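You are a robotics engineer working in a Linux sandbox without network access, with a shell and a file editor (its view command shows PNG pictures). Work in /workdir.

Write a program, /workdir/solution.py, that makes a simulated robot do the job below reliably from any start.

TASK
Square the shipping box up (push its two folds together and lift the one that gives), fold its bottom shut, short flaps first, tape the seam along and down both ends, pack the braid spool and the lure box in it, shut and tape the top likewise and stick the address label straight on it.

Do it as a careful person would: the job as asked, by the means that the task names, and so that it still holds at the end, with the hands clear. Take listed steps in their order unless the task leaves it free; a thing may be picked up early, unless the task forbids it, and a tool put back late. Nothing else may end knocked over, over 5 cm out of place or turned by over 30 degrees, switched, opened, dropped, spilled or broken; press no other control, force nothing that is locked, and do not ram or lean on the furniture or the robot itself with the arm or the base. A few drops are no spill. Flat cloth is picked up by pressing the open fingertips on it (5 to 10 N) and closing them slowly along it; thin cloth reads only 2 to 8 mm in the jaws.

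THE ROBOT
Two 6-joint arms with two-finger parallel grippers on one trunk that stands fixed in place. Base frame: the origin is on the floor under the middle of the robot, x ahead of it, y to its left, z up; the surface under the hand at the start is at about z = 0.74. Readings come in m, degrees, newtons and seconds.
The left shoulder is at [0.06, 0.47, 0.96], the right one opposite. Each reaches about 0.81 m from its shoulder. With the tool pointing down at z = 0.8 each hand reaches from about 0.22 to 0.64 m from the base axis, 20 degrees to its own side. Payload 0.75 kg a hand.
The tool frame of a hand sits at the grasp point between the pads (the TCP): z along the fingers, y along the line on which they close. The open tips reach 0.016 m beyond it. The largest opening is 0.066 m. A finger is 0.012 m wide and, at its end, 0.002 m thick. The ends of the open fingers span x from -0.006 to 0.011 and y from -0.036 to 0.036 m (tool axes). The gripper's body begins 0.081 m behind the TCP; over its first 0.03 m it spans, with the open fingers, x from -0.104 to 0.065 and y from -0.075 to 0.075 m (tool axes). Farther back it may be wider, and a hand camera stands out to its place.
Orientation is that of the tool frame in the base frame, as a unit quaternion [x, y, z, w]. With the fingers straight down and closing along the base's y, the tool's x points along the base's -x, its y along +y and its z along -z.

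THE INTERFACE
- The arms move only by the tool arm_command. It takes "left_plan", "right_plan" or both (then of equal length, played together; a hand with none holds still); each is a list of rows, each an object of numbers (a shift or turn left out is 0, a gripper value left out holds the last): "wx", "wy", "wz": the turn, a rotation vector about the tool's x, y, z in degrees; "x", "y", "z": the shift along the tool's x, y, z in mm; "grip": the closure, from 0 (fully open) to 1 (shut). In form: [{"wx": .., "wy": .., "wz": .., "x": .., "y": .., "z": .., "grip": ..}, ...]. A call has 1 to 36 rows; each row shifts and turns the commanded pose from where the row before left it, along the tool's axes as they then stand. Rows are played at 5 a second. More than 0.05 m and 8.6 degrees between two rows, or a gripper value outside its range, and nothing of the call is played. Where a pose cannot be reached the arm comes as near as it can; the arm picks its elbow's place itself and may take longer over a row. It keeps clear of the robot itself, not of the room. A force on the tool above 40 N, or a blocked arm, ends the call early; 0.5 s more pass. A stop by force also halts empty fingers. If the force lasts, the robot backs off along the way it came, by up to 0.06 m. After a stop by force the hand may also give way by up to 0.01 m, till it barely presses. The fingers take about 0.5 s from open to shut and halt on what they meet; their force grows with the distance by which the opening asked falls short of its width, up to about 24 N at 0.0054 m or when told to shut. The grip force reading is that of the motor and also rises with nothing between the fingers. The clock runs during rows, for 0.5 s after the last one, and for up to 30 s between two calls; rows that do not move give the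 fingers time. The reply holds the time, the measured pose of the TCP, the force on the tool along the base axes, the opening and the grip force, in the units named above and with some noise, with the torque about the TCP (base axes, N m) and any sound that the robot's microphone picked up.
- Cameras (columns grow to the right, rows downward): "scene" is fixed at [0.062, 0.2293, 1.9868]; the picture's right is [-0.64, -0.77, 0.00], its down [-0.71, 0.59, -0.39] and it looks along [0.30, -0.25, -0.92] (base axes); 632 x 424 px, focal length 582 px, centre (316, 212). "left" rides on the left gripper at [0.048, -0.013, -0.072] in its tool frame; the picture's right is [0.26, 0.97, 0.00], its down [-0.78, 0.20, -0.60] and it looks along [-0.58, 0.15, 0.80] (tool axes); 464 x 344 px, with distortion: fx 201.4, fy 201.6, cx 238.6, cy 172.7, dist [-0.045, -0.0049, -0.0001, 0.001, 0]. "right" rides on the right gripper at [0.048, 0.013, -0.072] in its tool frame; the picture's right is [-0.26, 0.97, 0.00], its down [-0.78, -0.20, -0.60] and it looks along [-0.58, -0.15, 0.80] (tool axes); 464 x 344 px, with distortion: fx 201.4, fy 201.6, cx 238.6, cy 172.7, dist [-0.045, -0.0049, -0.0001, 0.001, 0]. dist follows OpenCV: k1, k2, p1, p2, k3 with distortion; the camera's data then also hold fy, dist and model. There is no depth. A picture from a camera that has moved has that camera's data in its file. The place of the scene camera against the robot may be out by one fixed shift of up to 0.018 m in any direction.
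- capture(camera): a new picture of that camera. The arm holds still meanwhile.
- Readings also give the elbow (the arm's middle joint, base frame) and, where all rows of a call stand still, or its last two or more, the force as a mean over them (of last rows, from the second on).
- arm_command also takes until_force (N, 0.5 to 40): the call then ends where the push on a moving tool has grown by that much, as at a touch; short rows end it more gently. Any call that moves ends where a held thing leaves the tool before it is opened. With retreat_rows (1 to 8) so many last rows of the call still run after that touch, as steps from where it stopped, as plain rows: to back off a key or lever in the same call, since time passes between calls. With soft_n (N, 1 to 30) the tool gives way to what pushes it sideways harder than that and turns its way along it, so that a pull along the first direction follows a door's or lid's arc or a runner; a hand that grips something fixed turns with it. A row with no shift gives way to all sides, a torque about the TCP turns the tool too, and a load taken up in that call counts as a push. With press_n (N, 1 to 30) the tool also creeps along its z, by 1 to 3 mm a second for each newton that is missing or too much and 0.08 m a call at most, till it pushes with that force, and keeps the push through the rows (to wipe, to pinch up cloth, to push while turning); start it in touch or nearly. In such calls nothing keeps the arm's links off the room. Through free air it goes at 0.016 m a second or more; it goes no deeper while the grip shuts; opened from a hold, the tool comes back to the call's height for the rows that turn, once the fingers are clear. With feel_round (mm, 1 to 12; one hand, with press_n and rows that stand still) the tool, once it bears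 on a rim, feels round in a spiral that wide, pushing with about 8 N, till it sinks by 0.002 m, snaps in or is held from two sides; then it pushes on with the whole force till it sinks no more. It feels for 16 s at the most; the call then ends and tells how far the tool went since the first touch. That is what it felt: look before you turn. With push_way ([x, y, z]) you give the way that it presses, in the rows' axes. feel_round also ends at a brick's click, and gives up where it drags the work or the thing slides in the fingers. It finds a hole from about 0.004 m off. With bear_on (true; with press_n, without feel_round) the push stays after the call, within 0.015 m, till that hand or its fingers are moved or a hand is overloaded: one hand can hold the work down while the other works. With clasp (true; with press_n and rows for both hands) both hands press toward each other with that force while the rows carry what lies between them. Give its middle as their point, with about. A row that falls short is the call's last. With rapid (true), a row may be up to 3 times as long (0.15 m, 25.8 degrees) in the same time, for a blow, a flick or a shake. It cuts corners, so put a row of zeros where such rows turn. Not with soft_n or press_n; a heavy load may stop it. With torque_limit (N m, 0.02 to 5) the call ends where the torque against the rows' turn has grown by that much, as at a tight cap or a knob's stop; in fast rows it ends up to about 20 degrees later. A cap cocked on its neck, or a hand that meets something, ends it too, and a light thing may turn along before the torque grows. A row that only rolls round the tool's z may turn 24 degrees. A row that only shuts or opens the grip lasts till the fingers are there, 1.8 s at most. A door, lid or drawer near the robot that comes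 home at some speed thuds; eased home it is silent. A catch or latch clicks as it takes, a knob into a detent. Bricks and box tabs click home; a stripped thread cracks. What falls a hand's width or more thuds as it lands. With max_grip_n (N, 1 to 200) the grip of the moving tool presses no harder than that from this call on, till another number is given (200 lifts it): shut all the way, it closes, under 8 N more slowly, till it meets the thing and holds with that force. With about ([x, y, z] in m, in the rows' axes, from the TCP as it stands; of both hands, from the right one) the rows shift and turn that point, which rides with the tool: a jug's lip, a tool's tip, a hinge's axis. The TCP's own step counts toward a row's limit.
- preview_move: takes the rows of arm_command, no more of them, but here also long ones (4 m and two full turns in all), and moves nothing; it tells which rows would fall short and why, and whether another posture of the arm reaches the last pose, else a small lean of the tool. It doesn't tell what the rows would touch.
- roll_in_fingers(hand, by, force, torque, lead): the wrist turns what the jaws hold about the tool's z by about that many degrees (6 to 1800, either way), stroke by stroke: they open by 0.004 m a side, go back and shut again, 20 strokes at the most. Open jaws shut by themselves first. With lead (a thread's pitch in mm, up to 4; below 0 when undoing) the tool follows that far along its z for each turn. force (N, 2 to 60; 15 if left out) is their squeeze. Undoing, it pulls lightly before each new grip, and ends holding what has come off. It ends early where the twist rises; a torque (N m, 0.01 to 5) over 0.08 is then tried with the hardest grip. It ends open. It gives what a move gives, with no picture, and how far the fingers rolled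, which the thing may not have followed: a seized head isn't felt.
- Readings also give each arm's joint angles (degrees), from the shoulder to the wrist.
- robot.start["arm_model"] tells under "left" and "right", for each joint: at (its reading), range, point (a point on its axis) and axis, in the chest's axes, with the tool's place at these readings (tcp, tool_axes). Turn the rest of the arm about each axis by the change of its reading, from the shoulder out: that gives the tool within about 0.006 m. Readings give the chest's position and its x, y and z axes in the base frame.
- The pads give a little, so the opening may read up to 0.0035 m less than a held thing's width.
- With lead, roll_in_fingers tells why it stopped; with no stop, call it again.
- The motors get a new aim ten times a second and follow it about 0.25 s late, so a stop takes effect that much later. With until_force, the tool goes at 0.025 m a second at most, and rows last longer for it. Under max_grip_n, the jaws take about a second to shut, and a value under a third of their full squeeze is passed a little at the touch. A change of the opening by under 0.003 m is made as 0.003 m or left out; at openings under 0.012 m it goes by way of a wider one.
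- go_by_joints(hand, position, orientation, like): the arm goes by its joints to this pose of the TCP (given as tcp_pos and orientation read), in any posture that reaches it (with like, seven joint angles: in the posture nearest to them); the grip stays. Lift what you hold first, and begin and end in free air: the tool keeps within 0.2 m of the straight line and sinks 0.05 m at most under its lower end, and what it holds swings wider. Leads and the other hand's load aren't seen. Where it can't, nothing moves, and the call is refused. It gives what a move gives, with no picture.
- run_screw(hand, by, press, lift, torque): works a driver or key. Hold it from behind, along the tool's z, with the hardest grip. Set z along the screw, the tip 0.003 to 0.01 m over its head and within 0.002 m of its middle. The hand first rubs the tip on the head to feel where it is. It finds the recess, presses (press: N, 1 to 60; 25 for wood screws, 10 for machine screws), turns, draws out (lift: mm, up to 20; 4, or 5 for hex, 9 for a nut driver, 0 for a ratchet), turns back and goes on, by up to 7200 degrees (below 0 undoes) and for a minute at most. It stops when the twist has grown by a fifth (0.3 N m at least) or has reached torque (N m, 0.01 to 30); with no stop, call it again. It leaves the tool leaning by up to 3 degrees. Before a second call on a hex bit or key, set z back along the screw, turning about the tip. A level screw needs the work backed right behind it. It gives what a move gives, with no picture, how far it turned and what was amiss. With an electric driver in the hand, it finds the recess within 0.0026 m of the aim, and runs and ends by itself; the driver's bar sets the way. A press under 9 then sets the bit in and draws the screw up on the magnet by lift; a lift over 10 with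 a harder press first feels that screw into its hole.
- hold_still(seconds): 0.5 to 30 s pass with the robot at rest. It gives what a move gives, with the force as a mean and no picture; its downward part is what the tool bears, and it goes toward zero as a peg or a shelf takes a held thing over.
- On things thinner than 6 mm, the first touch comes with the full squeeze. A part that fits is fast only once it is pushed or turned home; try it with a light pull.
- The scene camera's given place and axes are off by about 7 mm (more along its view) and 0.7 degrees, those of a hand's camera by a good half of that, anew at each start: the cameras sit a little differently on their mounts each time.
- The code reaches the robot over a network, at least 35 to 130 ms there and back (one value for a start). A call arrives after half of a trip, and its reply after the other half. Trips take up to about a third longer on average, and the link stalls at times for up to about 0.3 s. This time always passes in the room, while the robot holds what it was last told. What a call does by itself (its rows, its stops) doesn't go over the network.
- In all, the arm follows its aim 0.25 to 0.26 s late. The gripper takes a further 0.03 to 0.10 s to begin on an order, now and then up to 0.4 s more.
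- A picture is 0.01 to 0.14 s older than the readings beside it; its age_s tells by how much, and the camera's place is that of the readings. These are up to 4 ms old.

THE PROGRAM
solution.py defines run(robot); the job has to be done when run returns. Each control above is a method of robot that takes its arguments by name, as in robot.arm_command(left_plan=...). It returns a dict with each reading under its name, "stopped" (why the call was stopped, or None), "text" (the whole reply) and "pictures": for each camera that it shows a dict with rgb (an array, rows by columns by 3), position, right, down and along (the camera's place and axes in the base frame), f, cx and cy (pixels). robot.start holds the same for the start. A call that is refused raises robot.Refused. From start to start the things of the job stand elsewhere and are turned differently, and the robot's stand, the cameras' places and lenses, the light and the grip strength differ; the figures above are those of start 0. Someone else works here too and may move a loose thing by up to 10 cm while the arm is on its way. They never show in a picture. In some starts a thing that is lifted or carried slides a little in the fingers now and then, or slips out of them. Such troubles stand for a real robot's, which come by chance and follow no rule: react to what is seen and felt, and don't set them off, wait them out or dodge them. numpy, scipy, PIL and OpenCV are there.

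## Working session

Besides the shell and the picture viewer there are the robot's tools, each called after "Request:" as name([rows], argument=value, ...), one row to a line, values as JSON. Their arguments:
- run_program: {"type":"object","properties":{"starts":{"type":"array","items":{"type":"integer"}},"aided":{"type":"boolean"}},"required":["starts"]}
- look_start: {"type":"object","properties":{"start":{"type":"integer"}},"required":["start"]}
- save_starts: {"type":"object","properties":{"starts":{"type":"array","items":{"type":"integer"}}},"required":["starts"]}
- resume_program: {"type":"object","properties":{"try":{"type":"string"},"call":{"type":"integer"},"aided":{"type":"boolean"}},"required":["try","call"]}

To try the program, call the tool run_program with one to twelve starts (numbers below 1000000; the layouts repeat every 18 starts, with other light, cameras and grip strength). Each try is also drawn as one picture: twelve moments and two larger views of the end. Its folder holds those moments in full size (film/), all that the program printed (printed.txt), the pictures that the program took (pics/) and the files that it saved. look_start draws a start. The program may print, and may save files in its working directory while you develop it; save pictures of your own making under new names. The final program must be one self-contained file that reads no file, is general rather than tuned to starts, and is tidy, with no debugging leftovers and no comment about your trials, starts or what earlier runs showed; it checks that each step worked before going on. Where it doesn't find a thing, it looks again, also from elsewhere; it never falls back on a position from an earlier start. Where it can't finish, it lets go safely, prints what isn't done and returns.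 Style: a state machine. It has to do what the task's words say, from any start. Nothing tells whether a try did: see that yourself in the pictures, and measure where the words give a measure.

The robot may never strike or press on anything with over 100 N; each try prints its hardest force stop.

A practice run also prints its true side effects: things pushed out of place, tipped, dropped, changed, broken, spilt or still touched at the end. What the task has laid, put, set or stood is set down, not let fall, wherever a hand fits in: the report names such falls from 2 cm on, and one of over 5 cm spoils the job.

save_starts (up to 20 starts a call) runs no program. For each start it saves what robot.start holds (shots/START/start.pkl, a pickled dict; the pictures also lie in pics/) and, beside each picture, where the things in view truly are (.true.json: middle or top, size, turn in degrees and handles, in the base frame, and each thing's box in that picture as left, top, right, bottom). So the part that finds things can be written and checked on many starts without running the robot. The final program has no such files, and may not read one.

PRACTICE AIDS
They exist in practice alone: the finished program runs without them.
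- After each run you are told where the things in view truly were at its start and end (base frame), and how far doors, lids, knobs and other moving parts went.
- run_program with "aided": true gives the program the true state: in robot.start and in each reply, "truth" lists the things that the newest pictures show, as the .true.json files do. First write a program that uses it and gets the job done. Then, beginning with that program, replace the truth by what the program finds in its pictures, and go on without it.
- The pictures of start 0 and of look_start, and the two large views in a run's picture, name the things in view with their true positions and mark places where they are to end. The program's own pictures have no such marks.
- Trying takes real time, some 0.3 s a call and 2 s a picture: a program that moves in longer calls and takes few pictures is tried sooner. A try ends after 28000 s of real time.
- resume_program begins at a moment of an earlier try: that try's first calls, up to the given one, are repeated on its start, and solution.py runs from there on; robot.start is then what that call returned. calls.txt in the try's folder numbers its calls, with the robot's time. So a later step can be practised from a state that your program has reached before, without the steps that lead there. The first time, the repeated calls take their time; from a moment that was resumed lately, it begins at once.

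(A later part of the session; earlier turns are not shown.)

```bash
cd /workdir && sed -n 520,994p src/d_job.py
```

```text
        return 'check_flaps'

    def check_flaps(self):
        """Both long flaps are down if the left fingertips lie at the rim's height on either side of the seam."""
        m, S = self.see_box(['scene'], place=0.01, yaw=4).rim()
        p, R = self.body.pose('left')
        _, across, up = S.T @ (p + R @ TIP - m)
        if abs(across) < 0.024 and abs(up) < 0.016:
            self.done = 2 + 3 * self.end
            return 'fetch_gun'
        self.body.relax('left')
        self.body.shift(0.015, left=0.08 * Z)
        return 'hold_flaps'

    def straddle_flaps(self, across):
        """The open left hand comes down on both long flaps."""
        body, rim = self.body, self.box.rim()
        body.swing(rim[0][2] + 0.06, {'left': 0}, left=straddle(rim, across, 0.07))
        body.track(left=[straddle(rim, 0.9 * across * k, 0.05 * k) for k in np.linspace(1, 0, 11)])
        body.move(rows=3, left=straddle(rim, 0, -0.01))

    # ---- taping

    def fetch_gun(self):
        """Takes the gun by its handle and raises that in a light grip, till the gun rests against the palm."""
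        body = self.body
        body.relax('right')
        middle, shift, yaw = REGION[GUN]
        pictures = self.look_right()
        gun, share = GUN.find(pictures, middle, shift, yaw if self.tries() < 3 else 180)
        if share < 0.35:
            self.upturned = upturned_gun(*pictures)
            if self.upturned and self.gun_home and self.tries('right_gun') < 2:
                return 'right_gun'
            return 'check_tape' if self.gun_astray and self.tries() > 5 else 'fetch_gun'
        body.swing(0.84, right=backed(gun_grip(grippable(gun), 0), 0.09))
        near = self.confirmed(GUN, self.eyes.take('right'), gun)
        if not near:
            return 'fetch_gun'
        gun = grippable(near)
        self.gun_home = self.gun_home or gun
        self.held = self.seat = V(0.009, 0, -0.003), gun_tool(np.eye(3), 42).T
        body.move(right=backed(gun_grip(gun, 0), 0.05))
        body.settle('right')
        body.move(0.015, right=gun_grip(gun, 0))
        body.grip(10, right=1)
        if not (self.holds_gun() and self.gripped_as_seen('right', GUN, gun)):
            body.grip(200, right=0)
            body.shift(right=0.1 * Z)
            return 'fetch_gun'
        body.press('right', 2 * Z)
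        body.play(right=[gun_grip(gun, raised) for raised in range(3, 55, 3)])
        body.grip(200, right=1)
        body.press('right', 4 * Z)
        body.move(right=gun_aloft(gun))
        if not self.holds_gun():
            return 'fetch_gun'
        return 'return_gun' if self.gun_astray else 'start_tape'

    def right_gun(self):
        """Stands a gun that has fallen on its wrong side up on its nose, turns it round and lays it down again."""
        body, (p, G) = self.body, self.upturned
        start, goal = (p + 0.04 * G[:, 0], G), grippable((V(0.39, *self.gun_home[0][1:]), self.gun_home[1]))
        up = [gun_by_end(start, raised, 180) for raised in range(0, 91, 3)]
        down = [gun_by_end(goal, raised) for raised in range(90, -1, -3)]
        body.swing(0.9, {'right': 0.3}, right=backed(up[0], 0.1))
        body.move(0.015, right=up[0])
        body.grip(10, right=1)
        self.bearing = ('right',)
        body.press('right', 2 * Z)
        body.play(right=up + [backed(up[-1], 0.025)])
        body.swing(0.9, right=backed(down[0], 0.025))
        body.play(right=chain(body.want('right'), down, 0.008))
        body.relax('right')
        body.grip(200, right=0.3)
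        self.bearing = ()
        body.shift(right=0.1 * Z)
        return 'fetch_gun'

    def holds_gun(self):
        return 0.017 < self.body.opening('right') < 0.029

    def gun_pose(self, along, up, tilt, flex=0.0):
        """The hand's pose that puts the roller at a place over the seam's line, if the gun gives by `flex` degrees."""
        m, S = self.box.rim()
        R = gun_axes(S, tilt - flex) @ self.held[1].T
        return m + S @ V(along, self.aside, up) - gun_axes(S, tilt) @ ROLLER - R @ self.held[0], R

    def roll(self, along, up, tilt, push=(0, 0), flex=0.0, step=0.008):
        """Steers the roller to a place on the seam's line, pushing with so many newtons along that and upward."""
        m, S = self.box.rim()
        p, R = self.gun_pose(along, up, tilt, flex)
        grip, G = R @ self.held[0], R @ self.held[1]
        self.body.exert('right', (S @ V(push[0], 0, push[1]), grip + G @ ROLLER), (4 * Z, grip + G @ V(0.07, 0.01, 0)))
        self.body.move(step, 3, right=(p, R))
        p, R = self.body.pose('right')
        off = (p + R @ (self.held[0] + self.held[1] @ ROLLER) - m) @ S[:, 1]
        self.aside = np.clip(self.aside - 0.6 * (off - 0.001), -0.015, 0.02)

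    def see_roller(self, *cameras):
        """Where the roller is from the middle of the seam. Also renews how the gun sits in the hand;
        by the hand's own camera alone only where it has clearly slid."""
        pictures = self.eyes.take('right') + self.take_past_box(*cameras)
        p, R = pictures[0].tool
        spreads = (0.004, 0.001, 0.003, 5, 1, 6) if cameras else (0.002, 0.001, 0.0005, 5, 0.3, 2)
        (origin, G), _ = GUN.fit(pictures, (p + R @ self.held[0], R @ self.held[1]), spreads, (30, 16, 8, 4, 3))
        if not self.holds_gun():
            raise Trouble('the gun is not in the hand')
        held = R.T @ (origin - p), frame_y(R.T @ G[:, 2] * V(1, 0, 1), -Y)
        if cameras:
            self.seat = held
        slipped = np.linalg.norm(held[0] - self.seat[0]) > 0.006 or held[1][2, 0] < self.seat[1][2, 0] - 0.055
        self.held = held if slipped else self.seat
        m, S = self.box.rim()
        return S.T @ (origin + G @ ROLLER - m)

    def start_tape(self):
        """Sticks the tape on the far end, and rolls it up that and over the edge."""
        self.aside = 0.0
        self.body.swing(0.9, right=self.gun_pose(0.16, 0.035, 0))
        self.see_roller('left')
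        self.roll(0.165, -0.015, -10, step=0.015)
        self.see_roller('left')
        self.roll(0.155, -0.05, -15, step=0.015)
        self.brace(3)
        rips, more = self.body.rips, 0
        for up, tilt, laid in ((-0.048, -14, 0), (-0.042, -12, 1), (-0.022, -7, 2), (0, 0, 2)):
            for more in range(more, 5):
                self.roll(0.136, up, tilt, (-3.3 - 0.6 * more, 0), 6.5 + more)
                if self.body.rips >= rips + laid:
                    break
        wall, _, height = self.see_roller('left')
        self.box.middle += np.clip(wall - 0.129, -0.02, 0) * self.box.rim()[1][:, 0]
        while height < 0.008 and up < 0.05:
            up += np.clip(0.012 - height, 0.005, 0.015)
            self.roll(0.133, up, 2, (-1.5, 0), 3)
            height = self.see_roller('left')[2]
        self.brace(0)
        for along in (0.101, 0.088, 0.075):
            self.level, up = 0.014, up + 0.004
            self.roll(along, up, 0)
            self.roll(along - 0.004, self.level, 0, (0, -5))
            self.roll_on(0.07, 0)
            if self.see_roller('left')[0] < 0.098:
                return 'finish_tape'
        raise Trouble('the roller does not get over the edge')

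    def brace(self, force):
        """The left hand pushes along the seam, against the gun."""
        self.body.press('left', force * self.box.rim()[1][:, 0] - 2.3 * abs(force) * Z)
        self.body.move(rows=4, left=self.body.want('left'))

    def roll_on(self, along, tilt):
        self.level += np.clip(self.body.lag('right')[2], -0.004, 0.004)
        self.roll(along, self.level, tilt, (0, -5))

    def finish_tape(self):
        """The left hand moves aside; the gun goes on along the seam and down the near end, and cuts the tape."""
        body = self.body
        rim = self.box.rim()
        body.relax('left')
        body.shift(0.012, left=rim[1] @ V(-0.01, 0, 0.05))
        body.move(left=side_hold(rim, 0.03))
        body.move(0.01, left=side_hold(rim, -0.008))
        self.see_box(['scene'], place=0.008, yaw=3)
        for along, tilt in ((0.04, 10), (0, 18), (-0.04, 24), (-0.08, 30), (-0.112, 42)):
            self.roll_on(along, tilt)
            if along in (0, -0.08):
                self.see_roller()
        self.aside += 0.004
        self.roll(-0.124, self.level - 0.004, 52, (0, -3))
        self.roll(-0.135, -0.002, 60, (0, -2))
        rips, push = body.rips, 1.8
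        self.roll(-0.136, -0.016, 66, (1.2, -1))
        self.brace(-2)
        for up, laid in ((-0.016, 1), (-0.026, 2), (-0.037, 2), (-0.047, 3), (-0.053, 3)):
            for push in np.arange(push, 4.01, 0.44):
                self.roll_near_end(up, push)
                if body.rips >= rips + laid:
                    break
        for along, up, tilt in ((-0.17, -0.045, 58), (-0.19, -0.005, 35), (-0.22, 0.065, 15)):
            self.roll(along, up, tilt)
        return 'return_gun'

    def roll_near_end(self, up, push):
        """Pushes the roller on the near end. Where that swings the gun aside in the fingers, lines it up anew."""
        held = self.held
        self.roll(-0.139 + 0.003 * push, up, 68, (push, 0))
        self.see_roller()
        if self.held[1][2, 0] < held[1][2, 0] - 0.04:
            self.roll(-0.139, up, 68)
            self.roll(-0.139 + 0.003 * push, up, 68, (push, 0))
        else:
            self.held = held

    def return_gun(self):
        """Sets the gun's nose down where it lay, and lowers the handle in a light grip."""
        body, home = self.body, self.gun_home
        body.relax('left')
        body.shift(0.015, left=0.05 * Z)
        body.swing(self.box.middle[2] + 0.1, left=PARK['left'])
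        if not self.holds_gun():
            return 'check_gun' if home else 'check_tape'
        body.press('right', 4 * Z)
        self.aside = -0.2
        if body.want('right')[0][0] < 0.3:
            body.move(right=self.gun_pose(-0.1, 0.06, 0))
        if body.want('right')[0][1] > -0.35:
            body.move(right=self.gun_pose(0.1, max(0.04, 0.95 - self.box.rim()[0][2]), 0))
        body.swing(0.9, right=gun_aloft(home))
        self.see_roller()
        tip = np.maximum(self.held[1].T @ (TIP - self.held[0]), (-1, -1, -0.02))
        raised = math.degrees(math.asin(self.held[1][2, 0]))
        body.move(right=backed(gun_grip(home, raised, tip), 0.02))
        body.press('right', 2 * Z)
        body.move(0.006, right=gun_grip(home, raised, tip))
        body.grip(10, right=1)
        body.play(right=[gun_grip(home, angle, tip) for angle in np.linspace(raised, 0, 17)])
        body.relax('right')
        body.grip(200, right=0)
        body.shift(right=0.1 * Z)
        return 'check_gun'

    def check_gun(self):
        self.body.relax('right')
        self.body.swing(self.box.middle[2] + 0.12, {'right': 0}, right=backed(gun_grip(self.gun_home, 0), 0.1))
        gun, share = GUN.refit(self.eyes.take('right'), self.gun_home)
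        self.gun_astray = bool(share < 0.5 or steps_between(self.gun_home, gun, 0.025, 14) > 1)
        return 'fetch_gun' if self.gun_astray and self.tries() < 4 else 'check_tape'

    def check_tape(self):
        rim = self.box.rim()
        self.body.swing(rim[0][2] + 0.1, dict.fromkeys(HANDS, 0), **{hand: end_look(hand, rim) for hand in HANDS})
        box = self.see_box(['scene', *HANDS], scan=[FRONT, BACK], place=0.015, yaw=5, flaps=(4, 0, 4, 0))
        places = [(along, 0) for along in np.linspace(-0.1, 0.1, 6)]
        places += itertools.product((-0.122, 0.122), (0.014, 0.03, 0.047)[:3 if self.tries('finish_tape') < 3 else 2])
        if all([tape_shown(self.pictures, box.rim(), *place) for place in places]):
            box.flaps[:4], self.done = 90, 3 + 3 * self.end
            return 'pick_label' if self.end else 'turn_over'
        return 'hold_flaps'

    # ---- packing

    def turn_over(self):
        """Clasps the box between the two hands, lifts it, turns it over and sets it down on its bottom."""
        body, box = self.body, self.box
        start, high, end = box.middle - 0.019 * Z, V(0.38, -0.04, 0.99), PACK_PLACE + 0.019 * Z
        low = V(max(start[0], 0.38), *start[1:])
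        keys = np.array([(*start, box.yaw(), 0, 36, min(32 + 300 * (low - start)[0], 42)), (*low, -15, 0, 34, 4),
                         (*low + 0.02 * Z, -15, 0, 30, 0), (*low + 0.09 * Z, -12, 0, 10, 0),
                         (*high, 0, 0, 0, 0), (*high, 0, -90, 0, 0), (*high, 0, -180, 0, 0),
                         (*end + V(0, -0.025, 0.085), 0, -180, 0, 0), (*end + V(0, -0.025, 0.025), 0, -180, -30, 0),
                         (*end + 0.012 * Z, 0, -180, -36, -3), (*end - 0.004 * Z, 0, -180, -38, -8)])

        def hands(key, gap=0.0, up=0.0):
            return {hand: shifted(clasp(hand, key, gap), up * Z) for hand in HANDS}
        body.swing(1.0, dict.fromkeys(HANDS, 0), **hands(keys[0], 0.03, 0.09))
        if self.box_has_moved():
            return 'turn_over'
        body.move(**hands(keys[0], 0.025))
        body.move(0.006, **hands(keys[0]))
        for first, last in zip([keys[0], *keys], keys):
            self.squeeze(6, rot(Z, last[3]) @ Y)
            path = [hands(key) for key in np.linspace(first, last, 11)[1:]]
            body.play(**{hand: [poses[hand] for poses in path] for hand in HANDS})
            self.bearing = HANDS
            if (body.lag('right') - body.lag('left')) @ rot(Z, last[3]) @ Y > 0.035:
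                self.bearing = ()
                raise Trouble('the box is not between the hands')
        self.bearing = ()
        body.relax(*HANDS)
        body.move(rows=8, **hands(keys[-1]))
        body.move(0.008, **hands(keys[-1], 0.015, 0.005))
        body.move(**hands(keys[-1], 0.04, 0.15))
        self.box, self.end = Box(PACK_PLACE, STANDING, 180 - box.corner, [0] * 4 + [90] * 4), 1
        return 'place_box'

    def place_box(self):
        box = self.inspect()
        bottom_up = Box((*box.middle[:2], BOTTOM_UP_Z), box.axes, box.corner, [90] * 4 + [0] * 4)
        tape_on_top = all(tape_shown(self.pictures, bottom_up.rim(), along, 0) for along in (-0.06, -0.02, 0.02, 0.06))
        self.end = 0 if tape_on_top and not self.packed else 1
        if not self.end:
            self.box = bottom_up
            return 'turn_over'
        goal = box.moved(PACK_PLACE, STANDING)
        if box.near(goal, 0.014, 8):
            self.park('right')
            return 'pick_item'
        self.move_box(goal, *HANDS)
        return 'place_box'

    def pick_item(self):
        body, item = self.body, ITEMS[self.packed]
        body.relax('left')
        pictures = self.look_left()
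        place, share = item.thing.find(pictures, *REGION[item.thing])
        if share < 0.5:
            return 'look_inside' if self.tries() > 2 else 'pick_item'
        others = [later.thing for later in ITEMS[self.packed + 1:]]
        solids = [self.box.panels(), TRUNK] + obstacles(pictures, LABEL, *others)
        angles = roomiest(place, item.offset, item.symmetry, joined(*solids), 5 + 5 * self.tries())
        grip = item_grip(place, item.offset, *angles)
        body.swing(0.95, left=shifted(grip, 0.2 * Z))
        body.move(left=shifted(grip, 0.075 * Z))
        body.settle('left')
        near = self.confirmed(item.thing, self.take_past_box('left'), place)
        if not near:
            body.shift(left=0.125 * Z)
            return 'pick_item'
        self.picked = item_grip(near, item.offset, *angles)
        body.move(left=shifted(self.picked, 0.045 * Z))
        body.settle('left')
        body.move(0.01, left=self.picked)
        if body.lag('left')[2] < 0.014:
            body.grip(12, left=1)
        if not (self.holds(item) and self.gripped_as_seen('left', item.thing, near)):
            body.grip(left=0)
        body.press('left', Z)
        body.shift(0.02, left=0.22 * Z)
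        return 'place_item' if self.holds(item) else 'place_box'

    def holds(self, item):
        return -0.014 < self.body.opening('left') - item.width < 0.004

    def place_item(self):
        body, item = self.body, ITEMS[self.packed]

        def over(z, leaning=25, across=-0.03):
            S = self.box.rim()[1]
            R = lean(-S[:, 0], item.tilt, facing(S[:, 1], leaning))
            return within_reach('left', at(self.box.middle + S @ V(item.along, across, z - TOP_UP_Z), R))
        self.bearing = ('left',)
        body.swing(0.96, left=over(0.975, 32, 0.06))
        if not self.see_box(['scene', 'left'], place=0.01, yaw=3).near(Box(PACK_PLACE, STANDING), 0.03, 15):
            return 'put_item_back'
        body.move(left=over(0.97, 35))
        body.move(0.015, left=over(0.9, 28))
        for z in *np.linspace(0.87, 0.764, 5), 0.764:
            body.track(left=line(body.want('left'), over(z), 2))
            if body.lag('left')[2] > 0.022:
                break
        body.relax('left')
        held, down = self.holds(item), body.lag('left')[2] < 0.014
        if down:
            body.grip(200, left=1 - min(item.width + 0.011, 0.066) / 0.066)
        body.move(0.015, left=over(0.88))
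        body.move(left=over(0.97, 30, 0))
        self.bearing = ()
        if not held:
            return 'look_inside'
        return self.next_item() if down else 'put_item_back'

    def put_item_back(self):
        body = self.body
        body.swing(0.96, left=shifted(self.picked, 0.22 * Z))
        body.move(0.015, left=self.picked)
        body.relax('left')
        body.grip(200, left=0)
        self.bearing = ()
        body.shift(left=0.22 * Z)
        return 'place_box'

    def next_item(self):
        self.packed += 1
        if self.packed < len(ITEMS):
            return 'pick_item'
        self.done = 4
        return 'shut_end'

    def look_inside(self):
        """Looks whether an item that has left the hand lies in the box."""
        thing, floor = ITEMS[self.packed].thing, V(*self.box.middle[:2], TABLE + 0.007)
        self.body.swing(0.97, dict.fromkeys(HANDS, 0), left=PARK['left'],
                        right=look('right', floor, facing(-Y, 0), 0.32, 30))
        pictures = self.take_past_box('right', 'scene')
        self.park('right')
        (p, _), share = thing.find(pictures, floor, 0.09, REGION[thing][2])
        inside = (np.abs((p - floor) @ self.box.rim()[1]) < V(0.11, 0.075, 1)).all()
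        return self.next_item() if share > 0.5 and inside else 'pick_item'

    # ---- labelling

    def pick_label(self):
        """Pinches the end of the label that stands out of the feeder, and draws the label off."""
        body = self.body
        self.park('right')
        label, share = LABEL.find(self.look_left(), *REGION[LABEL])
        if share < 0.5:
            return 'pick_label'

        def pinch(x, z):
            return label_pinch(label[0] + label[1] @ V(x - 0.057, 0, z), label[1][:, 0], 16, self.slant)
        self.slant = max(-10, heading(label[0] - SHOULDER['left']) + 18 - heading(label[1][:, 0]))
        room = min(clearance(hand_points(pinch(x, 0)), self.box.panels()) for x in (-0.035, -0.01, 0.014))
        if room < 0.02 and self.tries() < 3:
            return 'make_room'
        body.swing(0.9, {'left': 0.4}, left=pinch(-0.05, 0.07))
        label = self.confirmed(LABEL, self.eyes.take('left', 'scene'), label)
        if not label:
            return 'pick_label'
        body.move(left=pinch(-0.03, 0.008))
        body.settle('left')
        body.move(0.008, left=pinch(0.014, -0.001))
        body.grip(200, left=1)
        for x, z in ((-0.006, 0.007), (-0.026, 0.017), (-0.036, 0.06), (-0.036, 0.14)):
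            body.move(0.01, left=pinch(x, z))
        return 'lay_label'

    def make_room(self):
        """Pushes the shut box away from the feeder."""
        body, rim = self.body, self.box.rim()
        body.swing(0.88, left=nudge(rim, 0.11, 0.04))
        body.move(0.015, left=nudge(rim, 0.105, -0.025))
        body.move(0.005, left=nudge(rim, 0.045, -0.025))
        body.move(0.015, left=nudge(rim, 0.08, 0.05))
        self.park('left')
        self.see_box(['scene'], self.box.moved(self.box.middle - 0.04 * rim[1][:, 1]), place=0.02, yaw=8)
        return 'pick_label'

    def lay_label(self):
        """Lines the label up with the seam and lays it beside that; the right hand pins it as the left lets go."""
        body = self.body
        m, S = rim = self.box.rim()
        aside, turned = LABEL_ASIDE, 0.0

        def over(along, up):
            return label_pinch(m + S @ V(along, aside, up), rot(Z, turned) @ S[:, 0], 20, self.slant)
        body.swing(m[2] + 0.1, {'right': 0}, left=over(-0.04, 0.11), right=label_look(rim))
        m, S = rim = self.see_box(['scene', 'right'], place=0.01, yaw=3).rim()
        for _ in range(2):
            body.move(0.01, left=over(-0.025, 0.072))
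            body.settle('left')
            hanging = rot(Z, turned) @ S @ rot(Y, 35)
            guess = m + S @ V(-0.025, aside, 0.072) + 0.043 * hanging[:, 0], hanging
            (p, R), share = LABEL.fit(self.eyes.take('right', 'scene'), guess, (0.006, 0.006, 0.003, 6, 4, 6),
                                      (16, 8, 4, 3))
            if share < 0.3:
                return 'pick_label'
            askew = heading(S.T @ R[:, 0])
            turned -= askew
            aside -= (p - m) @ S[:, 1] - 0.035 * sind(askew) - LABEL_ASIDE
        for along, up in ((-0.025, 0.07), (-0.028, 0.05), (-0.035, 0.03), (-0.04, 0.015), (-0.042, 0.008)):
            body.move(0.006, left=over(along, up))
        body.swing(m[2] + 0.06, {'right': 1}, right=dab(m + S @ V(0.03, LABEL_ASIDE, 0.05), S))
        body.move(0.008, right=dab(m + S @ V(0.03, LABEL_ASIDE, -0.005), S))
        body.grip(left=0.8)
        body.move(0.005, left=over(-0.08, 0.012))
        body.move(left=over(-0.11, 0.07))
        return 'press_label'

    def see_label(self):
        """Where the label lies on the box, and whether it is straight and wholly on the top."""
        body, rim = self.body, self.box.rim()
        body.shift(0.015, right=0.04 * Z)
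        body.swing(rim[0][2] + 0.06, dict.fromkeys(HANDS, 0), left=PARK['left'], right=label_look(rim))
        m, S = self.see_box(['scene', 'right'], place=0.01, yaw=3).rim()
        (p, R), share = LABEL.refit(self.pictures, (m + S @ V(0, LABEL_ASIDE, 0.002), S))
        return p, share > 0.5 and abs(heading(S.T @ R[:, 0])) < 5 and abs((p - m) @ S[:, 1]) < 0.05

    def press_label(self):
        body = self.body
        middle, _ = self.see_label()
        S = self.box.rim()[1]
        body.swing(middle[2] + 0.06, {'right': 1}, right=dab(middle + 0.03 * Z, S))
        for along, across in itertools.product((0, 0.042, -0.042), (0, 0.024, -0.024)):
            above, below = (dab(middle + S @ V(along, across, up), S) for up in (0.012, -0.009))
            body.play(right=[above] * 2 + line(above, below, 3) + [below] * 3 + line(below, above, 2) + [above])
        if self.see_label()[1]:
            self.done = len(STEPS)
        return 'leave'


def run(robot):
    Job(robot).run()
```

```bash
cd /workdir && cat src/a_core.py
```

```text
"""Squares a flat shipping box, tapes its bottom, packs it, tapes its top and labels it.

The program first calibrates both arms and all cameras on the flat box. From then on it works in
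one true frame, finds things by fitting their outlines in the pictures, and runs a state machine
in which every state checks its result before it names the next one.
"""
import contextlib
import itertools
import math
from collections import namedtuple

import cv2
import numpy as np
from scipy.spatial.transform import Rotation

# ---------------------------------------------------------------------------------- geometry

X, Y, Z = np.eye(3)
TABLE = 0.74
HANDS = ('left', 'right')


class Trouble(Exception):
    """A step cannot be carried out."""


def V(*values):
    return np.array(values, float)


def unit(v):
    return np.asarray(v, float) / np.linalg.norm(v)


def sind(degrees):
    return math.sin(math.radians(degrees))


def cosd(degrees):
    return math.cos(math.radians(degrees))


def heading(v):
    return math.degrees(math.atan2(v[1], v[0]))


def wrap(degrees, period=360):
    return (degrees + period / 2) % period - period / 2


def turn(vector):
    """The rotation matrix of a rotation vector in degrees."""
    return cv2.Rodrigues(np.radians(np.asarray(vector, float)))[0]


def rot(axis, degrees):
    return turn(unit(axis) * degrees)


def turn_of(R):
    return np.degrees(Rotation.from_matrix(R).as_rotvec())


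def frame_y(z, y):
    """Axes with the given z, and y as near to the given one as that allows."""
    z = unit(z)
    y = unit(y - z * (y @ z))
    return np.column_stack([np.cross(y, z), y, z])


def frame_x(z, x):
    """Axes with the given z, and x as near to the given one as that allows."""
    z = unit(z)
    x = unit(x - z * (x @ z))
    return np.column_stack([x, np.cross(z, x), z])


DOWN = frame_y(-Z, Y)
TIP = V(0, 0, 0.016)


def lean(toward, degrees, R=DOWN):
    """The tool axes R with the wrist leaning toward a level direction."""
    return rot(np.cross(Z, toward), degrees) @ R


def at(point, R, offset=TIP):
    """The tool pose that puts the fingertips (or another point of the tool) on a point."""
    return point - R @ offset, R


def shifted(pose, by):
    return pose[0] + by, pose[1]


def backed(pose, by):
    return shifted(pose, -by * pose[1][:, 2])


def blend(a, b, part):
    return a[0] + (b[0] - a[0]) * part, a[1] @ turn(turn_of(a[1].T @ b[1]) * part)


def steps_between(a, b, shift, angle):
    return max(1, math.ceil(np.linalg.norm(b[0] - a[0]) / shift),
               math.ceil(np.linalg.norm(turn_of(a[1].T @ b[1])) / angle))


def line(a, b, n):
    return [blend(a, b, k / n) for k in range(1, n + 1)]


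def chain(start, poses, shift=0.03, angle=6.0):
    path = []
    for pose in poses:
        path += line(start, pose, steps_between(start, pose, shift, angle))
        start = pose
    return path


# -------------------------------------------------------------------------------- kinematics

SHOULDER = {'left': V(0.06, 0.47, 0.96), 'right': V(0.06, -0.47, 0.96)}
READING_SIGN = {'left': V(-1, 1, 1, -1, 1, -1), 'right': np.ones(6)}
UPPER_ARM, FOREARM, HAND, ELBOW_KINK, REACH = 0.3059, 0.300, 0.1998, 11.31, 0.598
LOW, HIGH = V(-175, -104, 2, -175, -105, -175), V(175, 70, 178, 175, 126, 175)


def fk(hand, q):
    """The TCP, the tool's axes, the elbow and the wrist at the joint angles q."""
    waist = turn(Z * q[0])
    elbow = SHOULDER[hand] + waist @ turn(Y * (q[1] + ELBOW_KINK)) @ Z * UPPER_ARM
    fore = waist @ turn(Y * (q[1] + q[2]))
    wrist = elbow + fore @ Z * FOREARM
    R = fore @ turn(Z * q[3]) @ turn(Y * q[4]) @ turn(Z * q[5])
    return wrist + R @ Z * HAND, R, elbow, wrist


def stretch(hand, pose):
    return np.linalg.norm(pose[0] - HAND * pose[1][:, 2] - SHOULDER[hand])


def within_reach(hand, pose):
    """The pose, drawn level toward the shoulder till the arm reaches it."""
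    inward = unit((SHOULDER[hand] - pose[0] + HAND * pose[1][:, 2]) * V(1, 1, 0))
    ways = [shifted(pose, by * inward) for by in np.arange(0, 0.15, 0.002)]
    return next((way for way in ways if stretch(hand, way) < REACH), ways[-1])


def ik(hand, pose, near=None):
    """The joint angles that come nearest to a pose; of the two wrists, the one like `near`."""
    w = pose[0] - HAND * pose[1][:, 2] - SHOULDER[hand]
    d = np.clip(np.linalg.norm(w), 0.06, UPPER_ARM + FOREARM - 0.001)
    bend = 180 - math.degrees(math.acos((UPPER_ARM ** 2 + FOREARM ** 2 - d * d) / (2 * UPPER_ARM * FOREARM)))
    raised = math.degrees(math.atan2(math.hypot(w[0], w[1]), w[2])
                          - math.acos((UPPER_ARM ** 2 + d * d - FOREARM ** 2) / (2 * UPPER_ARM * d)))
    M = (turn(Z * heading(w)) @ turn(Y * (raised + bend))).T @ pose[1]
    roll, pitch = heading(M[:, 2]), math.degrees(math.acos(np.clip(M[2, 2], -1, 1)))
    twist = heading((-M[2, 0], M[2, 1]))
    arm = [heading(w), raised - ELBOW_KINK, bend + ELBOW_KINK]
    both = V(*arm, roll, pitch, twist), V(*arm, wrap(roll + 180), -pitch, wrap(twist + 180))
    return both[0] if near is None else min(both, key=lambda q: np.abs(q - near).sum())


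def margin(hand, pose):
    """Roughly how many degrees are left to the nearest limit of the arm at this pose."""
    q = ik(hand, pose)
    return min(np.min(q - LOW), np.min(HIGH - q), (REACH - stretch(hand, pose)) * 300)


def jacobian(hand, q):
    p, R, elbow, wrist = fk(hand, q)
    waist = turn(Z * q[0])
    fore = waist @ turn(Y * (q[1] + q[2]))
    axes = np.array([Z, waist @ Y, waist @ Y, fore @ Z, fore @ turn(Z * q[3]) @ Y, R @ Z])
    points = np.array([SHOULDER[hand], SHOULDER[hand], elbow, wrist, wrist, wrist])
    return np.vstack([np.cross(axes, p - points).T, axes.T])


def slab(x0, x1, y0, y1, z0, z1):
    """A block as its middle, axes and half sizes."""
    return V(x0 + x1, y0 + y1, z0 + z1) / 2, np.eye(3), V(x1 - x0, y1 - y0, z1 - z0) / 2


def rod(a, b, radius):
    along = unit(b - a)
    return (a + b) / 2, frame_y(along, X if abs(along[0]) < 0.9 else Y), V(radius, radius, np.linalg.norm(b - a) / 2)


def blocks(slabs, p=np.zeros(3), R=np.eye(3)):
    """Blocks given in the frame (p, R), as three arrays in the outer frame."""
    middles, axes, halves = (np.array(column) for column in zip(*slabs))
    return p + middles @ R.T, R @ axes, halves


def joined(*groups):
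    return tuple(np.concatenate(column) for column in zip(*groups))


def finger_slabs(opening):
    slabs = [slab(-0.03, 0.03, -0.08, 0.08, -0.11, -0.078)]
    for side, (z0, z1, thick, wide) in itertools.product((1, -1), (
            (-0.01, 0.019, 0.009, 0.012), (-0.035, -0.01, 0.018, 0.02), (-0.08, -0.035, 0.04, 0.027))):
        slabs.append(slab(-wide, wide, *sorted((side * (opening / 2 - 0.003), side * (opening / 2 + thick))), z0, z1))
    return slabs


BODY_SLABS = [slab(0.03, 0.075, -0.035, 0.035, -0.11, -0.065), slab(-0.115, -0.03, -0.035, 0.035, -0.155, -0.1),
              slab(-0.045, 0.045, -0.045, 0.045, -0.23, -0.11)]
HAND_POINTS = np.array([(x, side * y, z) for side in (1, -1) for x, y, z in (
    (0, 0.036, 0.016), (0, 0.046, -0.012), (0, 0.066, -0.05), (0, 0.075, -0.09), (0.065, 0.025, -0.065),
    (0.065, 0.025, -0.11), (-0.11, 0.025, -0.105), (-0.11, 0.025, -0.15), (0, 0.04, -0.2))])


def hand_points(pose):
    return pose[0] + HAND_POINTS @ pose[1].T


def clearance(points, solids):
    """How far some points stay from some blocks."""
    middles, axes, halves = solids
    return (np.abs((points - middles[:, None]) @ axes) - halves[:, None]).max(2).min()


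# ------------------------------------------------------------------------------------ motion

STIFFNESS = V(43, 265, 227, 78, 37, 10.4)       # N m per radian of each joint
FRICTION_LAG = V(0.3, 0.55, 0.5, 0.3, 0.15, 0.3)  # degrees by which each joint trails its aim
MOST_LOAD = V(7, 0.5, 0.5, 7, 3, 0)
MOST_STRETCH = 0.602  # from the shoulder to the wrist; any farther, and the elbow may snap through
WRENCH_STEP = V(1, 1, 2, 0.25, 0.25, 0.25)


class Arm:
    """Turns the true poses that are wanted of one arm into the poses to command.

    The command leads the wanted pose by the arm's calibration, its sag, its friction, and the
    give of its soft joints under the force that the hand is to exert.
    """

    def __init__(self, hand):
        self.hand = hand
        self.zero, self.base = np.zeros(6), np.zeros(3)
        self.way, self.bias, self.load, self.load_goal, self.wrench, self.wrench_goal = np.zeros((6, 6))
        self.q = self.want = self.command = None

    def unload(self):
        self.bias, self.load, self.load_goal, self.wrench, self.wrench_goal = np.zeros((5, 6))

    def true_pose(self, q):
        p, R = fk(self.hand, q)[:2]
        return p + self.base, R

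    def joints(self, pose, near=None):
        return ik(self.hand, shifted(pose, -self.base), near)

    def sag(self, q):
        p, _, elbow, wrist = fk(self.hand, q)
        out = turn(Z * q[0]) @ X
        upper, fore, tool = (elbow - SHOULDER[self.hand]) @ out, (wrist - elbow) @ out, (p - wrist) @ out
        return V(0, 0.4 - 3.2 * upper - 3.0 * fore - 1.3 * tool, -0.55, 0, -0.17 - 2.3 * tool, 0)

    def aim(self, pose):
        q = self.joints(pose, self.q)
        self.way = np.clip(self.way + (q - self.q) / 0.3, -1, 1)
        self.load = self.load + np.clip(self.load_goal - self.load, -0.7, 0.7)
        self.wrench = self.wrench + np.clip(self.wrench_goal - self.wrench, -WRENCH_STEP, WRENCH_STEP)
        give = np.degrees(jacobian(self.hand, q).T @ self.wrench / STIFFNESS)
        motor = q - self.zero + give + self.sag(q) + FRICTION_LAG * self.way + self.bias + self.load
        p, R, _, wrist = fk(self.hand, np.clip(motor, LOW + 1.5, HIGH - 1.5))
        out = wrist - SHOULDER[self.hand]
        self.q, self.want, self.command = q, pose, (p - max(np.linalg.norm(out) - MOST_STRETCH, 0) * unit(out), R)
        return self.command


def row(a, b, grip):
    """The row of a plan that leads from one pose to another."""
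    values = np.r_[a[1].T @ (b[0] - a[0]) * 1000, turn_of(a[1].T @ b[1]), [] if grip is None else grip]
    return dict(zip(('x', 'y', 'z', 'wx', 'wy', 'wz', 'grip'), values.tolist()))


class Blocked(Trouble):
    """A move was cut short."""


class Body:
    """The two arms, moved along paths of true poses."""

    def __init__(self, robot):
        self.robot, self.last, self.rips = robot, robot.start, 0
        self.arms = {hand: Arm(hand) for hand in HANDS}
        self.start_afresh(*HANDS)

    def call(self, name, **arguments):
        reply = getattr(self.robot, name)(**arguments)
        if 'left_tcp_pos' in reply:
            self.last = reply
        self.rips += sum(text.count(' rip') for text in reply['text'].split('\n') if text.startswith('heard'))
        return reply

    def read_pose(self, hand):
        return np.array(self.last[hand + '_tcp_pos']), Rotation.from_quat(self.last[hand + '_orientation']).as_matrix()

    def read_joints(self, hand):
        rough = np.delete(self.last[hand + '_joint angles'], 2) * READING_SIGN[hand]
        q = ik(hand, self.read_pose(hand), rough)
        return q if abs(q[4]) > 5 else rough

    def joints(self, hand):
        return self.read_joints(hand) + self.arms[hand].zero

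    def pose(self, hand):
        return self.arms[hand].true_pose(self.joints(hand))

    def want(self, hand):
        return self.arms[hand].want

    def lag(self, hand):
        """Where the hand is, from where it is wanted."""
        return self.pose(hand)[0] - self.want(hand)[0]

    def opening(self, hand):
        return self.last[hand + '_gripper_width']

    def outline(self, seen_by):
        """Blocks round all of the robot that can hide things from a camera."""
        groups = []
        for hand in HANDS:
            _, _, elbow, wrist = fk(hand, self.joints(hand))
            own = hand == seen_by
            groups.append(blocks(finger_slabs(self.opening(hand)) + BODY_SLABS * (not own), *self.pose(hand)))
            groups.append(blocks([rod(SHOULDER[hand], elbow, 0.045), rod(elbow, wrist, 0.04)]))
        return joined(*groups)

    def reset(self, hand, pose=None):
        """Goes through free air to a pose by the joints, which also renews the commanded pose."""
        arm = self.arms[hand]
        pose = pose or self.pose(hand)
        arm.unload()
        arm.q = arm.joints(pose)
        p, R = arm.aim(pose)
        self.call('go_by_joints', hand=hand, position=p.tolist(),
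                  orientation=Rotation.from_matrix(R).as_quat().tolist(),
                  like=np.insert(arm.q * READING_SIGN[hand], 2, 0).tolist())

    def commands(self, paths):
        """The poses to command for these paths, from the present ones on and one row apart."""
        commands = {hand: [self.arms[hand].command] for hand in paths}
        for i in range(max(map(len, paths.values()))):
            legs = {hand: (self.want(hand), path[min(i, len(path) - 1)]) for hand, path in paths.items()}
            parts = max(steps_between(*leg, 0.034, 6.2) for leg in legs.values())
            for part in range(1, parts + 1):
                aims = {hand: self.arms[hand].aim(blend(*leg, part / parts)) for hand, leg in legs.items()}
                count = max(steps_between(commands[hand][-1], aims[hand], 0.048, 8.4) for hand in paths)
                for hand, poses in commands.items():
                    poses += line(poses[-1], aims[hand], count)
        return commands

    def play(self, grip=None, max_grip_n=None, **paths):
        """Plays a path for one or both hands; `grip` gives hands their closures."""
        commands, extra = self.commands(paths), {'max_grip_n': max_grip_n} if max_grip_n else {}
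        plans = {hand + '_plan': [row(*pair, (grip or {}).get(hand)) for pair in zip(poses, poses[1:])]
                 for hand, poses in commands.items()}
        for first in range(0, max(map(len, plans.values())), 36):
            reply = self.call('arm_command', **{name: plan[first:first + 36] for name, plan in plans.items()}, **extra)
            if reply['stopped'] or 'out of reach' in reply['text']:
                self.start_afresh(*paths)
                for hand in () if reply['stopped'] else paths:
                    with contextlib.suppress(self.robot.Refused):
                        self.reset(hand)
                raise Blocked(reply['stopped'] or 'a pose was out of reach')

    def start_afresh(self, *hands):
        """Takes the poses where the hands are for the wanted and commanded ones."""
        for hand in hands:
            arm = self.arms[hand]
            arm.q, arm.want, arm.command = self.joints(hand), self.pose(hand), self.read_pose(hand)
            arm.unload()

    def move(self, step=0.03, rows=1, grip=None, max_grip_n=None, **goals):
        """Takes one or both hands straight to their goals."""
        for hand in grip or {}:
            goals.setdefault(hand, self.want(hand))
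        n = max(rows, *(steps_between(self.want(hand), goal, step, 6.0) for hand, goal in goals.items()))
        self.play(grip, max_grip_n, **{hand: line(self.want(hand), goal, n) for hand, goal in goals.items()})

    def shift(self, step=0.03, **shifts):
        self.move(step, **{hand: shifted(self.want(hand), by) for hand, by in shifts.items()})

    def grip(self, force=None, **closures):
        self.move(rows=6 if force else 4, grip=closures, max_grip_n=force)

    def joint_path(self, hand, goal, floor):
        """A path that is straight in the joints, raised where the hand would sink below the floor."""
        arm = self.arms[hand]
        q0, q1 = arm.q, arm.joints(goal)
        n = math.ceil(np.linalg.norm(q1 - q0) / 6) + 1
        path = [arm.true_pose(q0 + (q1 - q0) * k / n) for k in range(n + 1)]
        points = np.array([hand_points(pose) for pose in path])
        lowest = points[..., 2].min(1)
        ramps = [lowest[end] + 2 * np.linalg.norm((points - points[end])[..., :2], axis=2).max(1) for end in (0, -1)]
        floors = np.minimum(floor, np.minimum(*ramps))
        return [shifted(pose, Z * lift) for pose, lift in zip(path, np.maximum(floors - lowest, 0))][1:]

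    def swing(self, floor=1.0, grip=None, **goals):
        """Takes one or both hands through free air to their goals, whatever turn that needs."""
        self.play(grip, **{hand: self.joint_path(hand, goal, floor) for hand, goal in goals.items()})

    def settle(self, *hands, within=0.0015):
        """Takes out what is left between the wanted and the measured poses, in free air."""
        for _ in range(2):
            off = [hand for hand in hands if np.linalg.norm(self.lag(hand)) > within]
            for hand in off:
                arm = self.arms[hand]
                error = np.clip(arm.q - self.joints(hand), -1.0, 1.0)
                error *= np.abs(error) > 0.08
                arm.way = np.where(error != 0, np.sign(error), arm.way)
                arm.bias = np.clip(arm.bias + 0.5 * error, -1.0, 1.0)
            if off:
                self.play(**{hand: [self.want(hand)] * 2 for hand in off})

    def track(self, every=3, **paths):
        """Plays paths against a side load, which it learns on the way from the joints' give."""
        for first in range(0, max(map(len, paths.values())), every):
            self.play(**{hand: path[first:first + every] or path[-1:] for hand, path in paths.items()})
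            for hand in paths:
                arm = self.arms[hand]
                arm.load_goal = np.clip(arm.load + 0.9 * (arm.q - self.joints(hand)), -MOST_LOAD, MOST_LOAD)

    def exert(self, hand, *forces):
        """From the next move on the hand exerts these forces, each given with its offset from the TCP."""
        self.arms[hand].wrench_goal = sum((np.r_[f, np.cross(offset, f)] for f, offset in forces), np.zeros(6))

    def press(self, hand, force):
        self.exert(hand, (force, np.zeros(3)))

    def relax(self, *hands):
        for hand in hands:
            self.arms[hand].load_goal, self.arms[hand].wrench_goal = np.zeros((2, 6))

    def wait(self, seconds):
        self.call('hold_still', seconds=seconds)
```

```bash
cd /workdir && cat src/c_poses.py
```

```text
# ------------------------------------------------------------------------ poses at the work

PARK = {'left': (V(0.30, 0.42, 1.05), DOWN), 'right': (V(0.30, -0.52, 1.08), DOWN)}
CAMERA_AT = {'left': V(0.048, -0.013, -0.072), 'right': V(0.048, 0.013, -0.072)}
CAMERA_ALONG = {'left': V(-0.58, 0.15, 0.80), 'right': V(-0.58, -0.15, 0.80)}
TIP_EDGE = V(0.008, 0, 0.016)
PUSH_ROOM = np.array([(x * (0.136 if y < 0.21 else 0.055), side * y, 0.012) for side in (1, -1)
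                      for x in np.linspace(-1, 1, 7) for y in np.linspace(0.085, 0.245, 5)])
TRUNK = blocks([slab(-0.2, 0.19, -0.3, 0.3, 0, 0.838)])


def look(hand, target, R, distance, above=14):
    """The pose with the tool axes R whose camera sees the target so many degrees above its middle."""
    along = CAMERA_ALONG[hand]
    return target - R @ (unit(rot(np.cross(Z, along), -above) @ along) * distance + CAMERA_AT[hand]), R


def blank_hold(hand, box, aside, z):
    """Shut fingers on the flat box; the left ones so far aside, toward their arm."""
    if hand == 'left':
        return at(box.on_front(-0.035, aside, z), box.axes @ lean(V(-0.4, 1, 0), 35, rot(Z, -68) @ DOWN))
    return at(box.on_back(-0.02, -0.06, z), box.axes @ lean(V(0, -1, 0), 15, rot(Z, 68) @ DOWN))


def fold_push(hand, box, out=0.0, up=0.0):
    """Both open fingertips so far outside a fold of the lying box, and so far up from just under it.
    The hand leans out as far as it must to clear the wall and to reach there."""
    side, fold = (1, box.on_front(0, 0.12, -0.004)) if hand == 'left' else (-1, box.on_back(0, -0.12, -0.01))
    way = side * box.axes[:, 1]
    least = max(box.corner - math.degrees(way[2]) - 47, 5) if hand == 'left' else 14
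    for leaning in np.linspace(least, 42, 15):
        pose = at(fold + out * way + (up + 0.0001 * (leaning - 14)) * Z, facing(-way, -leaning), TIP_EDGE)
        if stretch(hand, pose) < REACH - 0.008:
            break
    return pose


def slid(box, corner):
    """Where the lying box has slid to when its folds are pushed together to a corner angle."""
    _, y, z = box.middle
    square = box.moved((0.44, np.clip(-0.31, y - 0.07, y), z), rot(Z, 6))
    return box.toward(square, 1 - cosd(corner) / cosd(box.corner))


def pushed_open(box, corner):
    """The lying box at a corner angle. Near square its left fold rises, to keep the hand there above loose things."""
    level = box.opened(corner)
    tipped = level.moved(level.middle, box.axes @ rot(X, 0.28 * max(corner - 68, 0)))
    tipped.middle += level.on_front(0, -0.12) - tipped.on_front(0, -0.12)
    return tipped


def push_place(box, solids, enough):
    """The flat box at the nearest place where it and the hands at its folds have room."""
    def footprint(one):
        return one.middle + PUSH_ROOM @ one.axes.T

    def room(goal):
        hands = [fold_push(hand, goal, 0.025) for hand in HANDS]
        hands.append(fold_push('left', pushed_open(slid(goal, 85), 85), 0.008))
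        points = np.vstack([footprint(goal), *map(hand_points, hands)])
        free = min(clearance(points, solids), farthest + enough - footprint(goal)[:, 0].max(), enough)
        upright = min(-hands[0][1][2, 2], 0.98)
        return 1000 * free + 100 * upright - 60 * np.linalg.norm(footprint(goal) - footprint(box), axis=1).max()
    farthest = max(0.6, footprint(box)[:, 0].max())
    return max((box.moved((x, box.middle[1] + aside, box.middle[2]), rot(Z, yaw)) for x in np.linspace(0.4, 0.48, 9)
                for aside in np.linspace(-0.1, 0.1, 41) for yaw in range(-8, 13, 4)), key=room)


def back_pinch(box, splay, radius=0.073):
    out = box.axes @ V(-cosd(splay), 0, sind(splay))
    return box.on_back(-0.051, 0.08, 0.002) + radius * out, frame_x(-out, -box.axes[:, 1])


def astride_flap(box):
    """The open right hand round the back flap of the lying box, as low as the trunk allows."""
    pinch = back_pinch(box, 35)
    return shifted(pinch, -np.clip(pinch[0][2] - 0.848, 0.026, 0.034) * Z)


def front_pinch(box, splay, radius=0.062):
    out = box.axes @ V(-cosd(splay), 0, -sind(splay))
    return box.on_front(-0.051, -0.08, -0.002) + radius * out, frame_x(-out, -box.axes[:, 1])


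def clear_splay(box):
    """How far the left hand leans out on the front flap to clear the right one on the back flap."""
    return max(60 - 0.85 * box.corner, 14)


def flap_pinch(hand, box, splay):
    """A hand on its long flap of the standing box."""
    return front_pinch(box, splay, 0.068) if hand == 'left' else back_pinch(box, splay, 0.068)


def back_brace(rim, z, splay=0.0):
    """The half-open right hand astride the back flap: one fingertip outside its foot, one on the far short flap.
    Higher up, it keeps the flap's edge between the fingers."""
    m, S = rim
    return at(m + S @ V(0.06, -0.071 - (0.17 + sind(splay)) * np.clip(z, 0, 0.085), z),
              lean(S[:, 0], 5, frame_x(-Z, -S[:, 0])))


def short_push(rim, end, inward, z, leaning):
    m, S = rim
    out = S[:, 0] * end
    R = lean(-S[:, 1], 5, lean(out, leaning, rot(Z, -35 if end > 0 else 25) @ frame_y(-Z, -S[:, 0])))
    return at(m + out * (0.12 - inward) + Z * z, R)


def short_sweep(rim, end):
    """Shut fingers fold a short flap in, and on down into the box so that it stays level."""
    path = []
    for fold in range(-25, 126, 6):
        radius = 0.058 - max(fold, 0) * 0.00002
        path.append(short_push(rim, end, radius * sind(fold) - 0.004 * max(0, cosd(fold)),
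                               radius * cosd(fold) - 0.002, 19 + 6 * max(0, 1 - fold / 90)))
    deeper = [short_push(rim, end, 0.034, -0.052, 10), short_push(rim, end, 0.014, -0.06, 6)]
    return path + chain(path[-1], deeper, 0.005)


def long_push(rim, side, fold, z=0.0):
    """Shut fingers on the outside of a long flap: the left hand's on the front one (side 1)."""
    m, S = rim
    out = S[:, 1] * side
    if side > 0:
        R = lean(out, 26, lean(-S[:, 0], 28, frame_x(-Z, 0.6 * out - S[:, 0])))
    else:
        R = lean(out, 38 - 0.3 * min(0, fold) + 0.1 * max(fold, 0), lean(S[:, 0], 18, frame_x(-Z, out)))
    return at(m - 0.052 * S[:, 0] + out * (0.086 - 0.062 * sind(fold) + 0.004 * max(0, cosd(fold)))
              + Z * (0.003 + 0.062 * cosd(fold) + z), R)


def facing(toward, leaning):
    """Tool axes with the wrist and its camera leaning toward a level direction."""
    return lean(toward, leaning, frame_x(-Z, toward))


def wrist_toward(point, toward, leaning):
    return at(point, facing(toward, leaning))


def straddle(rim, across, z):
    """The open left hand with a fingertip on each long flap."""
    m, S = rim
    return wrist_toward(m + S @ V(0.01, across, z), rot(Z, -28) @ -S[:, 0], 45)


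def side_hold(rim, z):
    """The left hand on the front flap, clear of the seam."""
    m, S = rim
    return wrist_toward(m + S @ V(-0.03, 0.058, z), rot(Z, 18) @ S[:, 1], 42)


def clasp(hand, key, gap=0.0):
    """Open fingertips on a long wall. The key gives the point between the hands, the box's yaw, its turn
    about the line between the hands, and each hand's slant. Only tips that stand nearly square grip the card."""
    across = rot(Z, key[3]) @ Y
    out, roll, slant = (across, -12, key[5]) if hand == 'left' else (-across, 30, key[6])
    up = rot(across, key[4] + roll) @ Z
    point = key[:3] + out * (0.087 + gap) + (0.006 * out + 0.02 * Z * (hand == 'left')) * abs(sind(slant))
    return at(point, frame_x(-out * cosd(slant) - up * sind(slant), up))


def end_look(hand, rim):
    """A hand's camera looks at its end of the box."""
    m, S = rim
    if hand == 'left':
        return look(hand, m + S @ V(-0.12, 0, -0.02), facing(S @ unit(V(-1, 0.3, 0)), 25), 0.24, 20)
    return look(hand, m + S @ V(0.12, 0, -0.02), facing(S @ unit(V(1, -0.5, 0)), 22), 0.2, 25)


def nudge(rim, across, z):
    """The open left hand with both fingertips before the front wall."""
    m, S = rim
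    return at(m + S @ V(0, across, z), lean(unit(V(-0.4, 1, 0)), 28, frame_x(-Z, S[:, 1])))


def label_pinch(point, along, pitch, slant):
    """The fingers above and below the label's end, which runs on `along` and downward by `pitch`."""
    return at(point, frame_y(along * cosd(pitch) - Z * sind(pitch), -Z) @ rot(Y, -slant))


def label_look(rim):
    m, S = rim
    return look('right', m + 0.03 * S[:, 1], facing(S @ unit(V(0.5, -1, 0)), 0), 0.24, 14)


def dab(point, S):
    return wrist_toward(point, S @ unit(V(0.5, -1, 0)), 12)


def item_grip(place, offset, turned, leaning, tilt):
    """The left hand on an item, so far from its middle; it leans so much more than it must, and tilts to one side."""
    toward = rot(Z, turned) @ place[1][:, 0]
    return at(place[0] - offset * toward + 0.015 * Z, rot(toward, tilt) @ facing(toward, 25 + leaning))


def roomiest(place, offset, symmetry, solids, enough):
    """The angles of the grip on an item that has the most room, to the blocks and to the arm's limits."""
    def room(angles):
        pose = item_grip(place, offset, *angles)
        free = 1000 * min(clearance(hand_points(pose) + up * Z, solids) for up in (0, 0.025, 0.05))
        limits = min(margin('left', pose), margin('left', shifted(pose, 0.15 * Z)))
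        awry = angles[1] ** 2 + angles[2] ** 2
        return min(free, 2 * limits, enough) + 0.1 * min(free, 25) + 0.05 * limits - 0.025 * awry
    return max(itertools.product(range(0, 360, symmetry), (0, 7, 14), range(-21, 22, 7)), key=room)


def gun_axes(S, tilt):
    """The gun's axes over the seam, nose down, tilted so far toward the seam's near end."""
    return rot(S[:, 1], -tilt) @ np.column_stack([-Z, S[:, 0], -S[:, 1]])


def gun_tool(G, pitch):
    return frame_y(G @ V(cosd(pitch), 0, -sind(pitch)), -G[:, 1])


def gun_grip(gun, raised, tip=V(0.004, 0, -0.018)):
    """Upright fingers on the handle of the gun, which is raised so many degrees about its nose."""
    p, G = gun
    return at(p + G @ (NOSE + rot(Y, raised) @ (tip - NOSE)), gun_tool(G, 90))


def gun_by_end(gun, raised, turned=0.0):
    """Upright fingers on the handle's end, where the gun can swing through between them. They drag its nose."""
    p, R = gun_grip(gun, raised, V(-0.055, 0, 0))
    return within_reach('right', (p - 0.014 * Z - 0.04 * cosd(raised) * gun[1][:, 0], rot(Z, turned) @ R))


def gun_aloft(gun):
    """The hand with the gun, high up on the line from the shoulder to the gun's place."""
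    out = unit((gun[0] - SHOULDER['right']) * V(1, 1, 0))
    return SHOULDER['right'] + 0.34 * out + 0.11 * Z, gun_tool(gun[1], 90)


def grippable(gun):
    """The gun's pose, turned a little where the wrist's last joint would not reach it."""
    p, G = gun
    off = wrap(heading(G[:, 0]) - heading(p - SHOULDER['right']))
    return p, rot(Z, math.copysign(max(abs(off), 10), off + 2) - off) @ G
```

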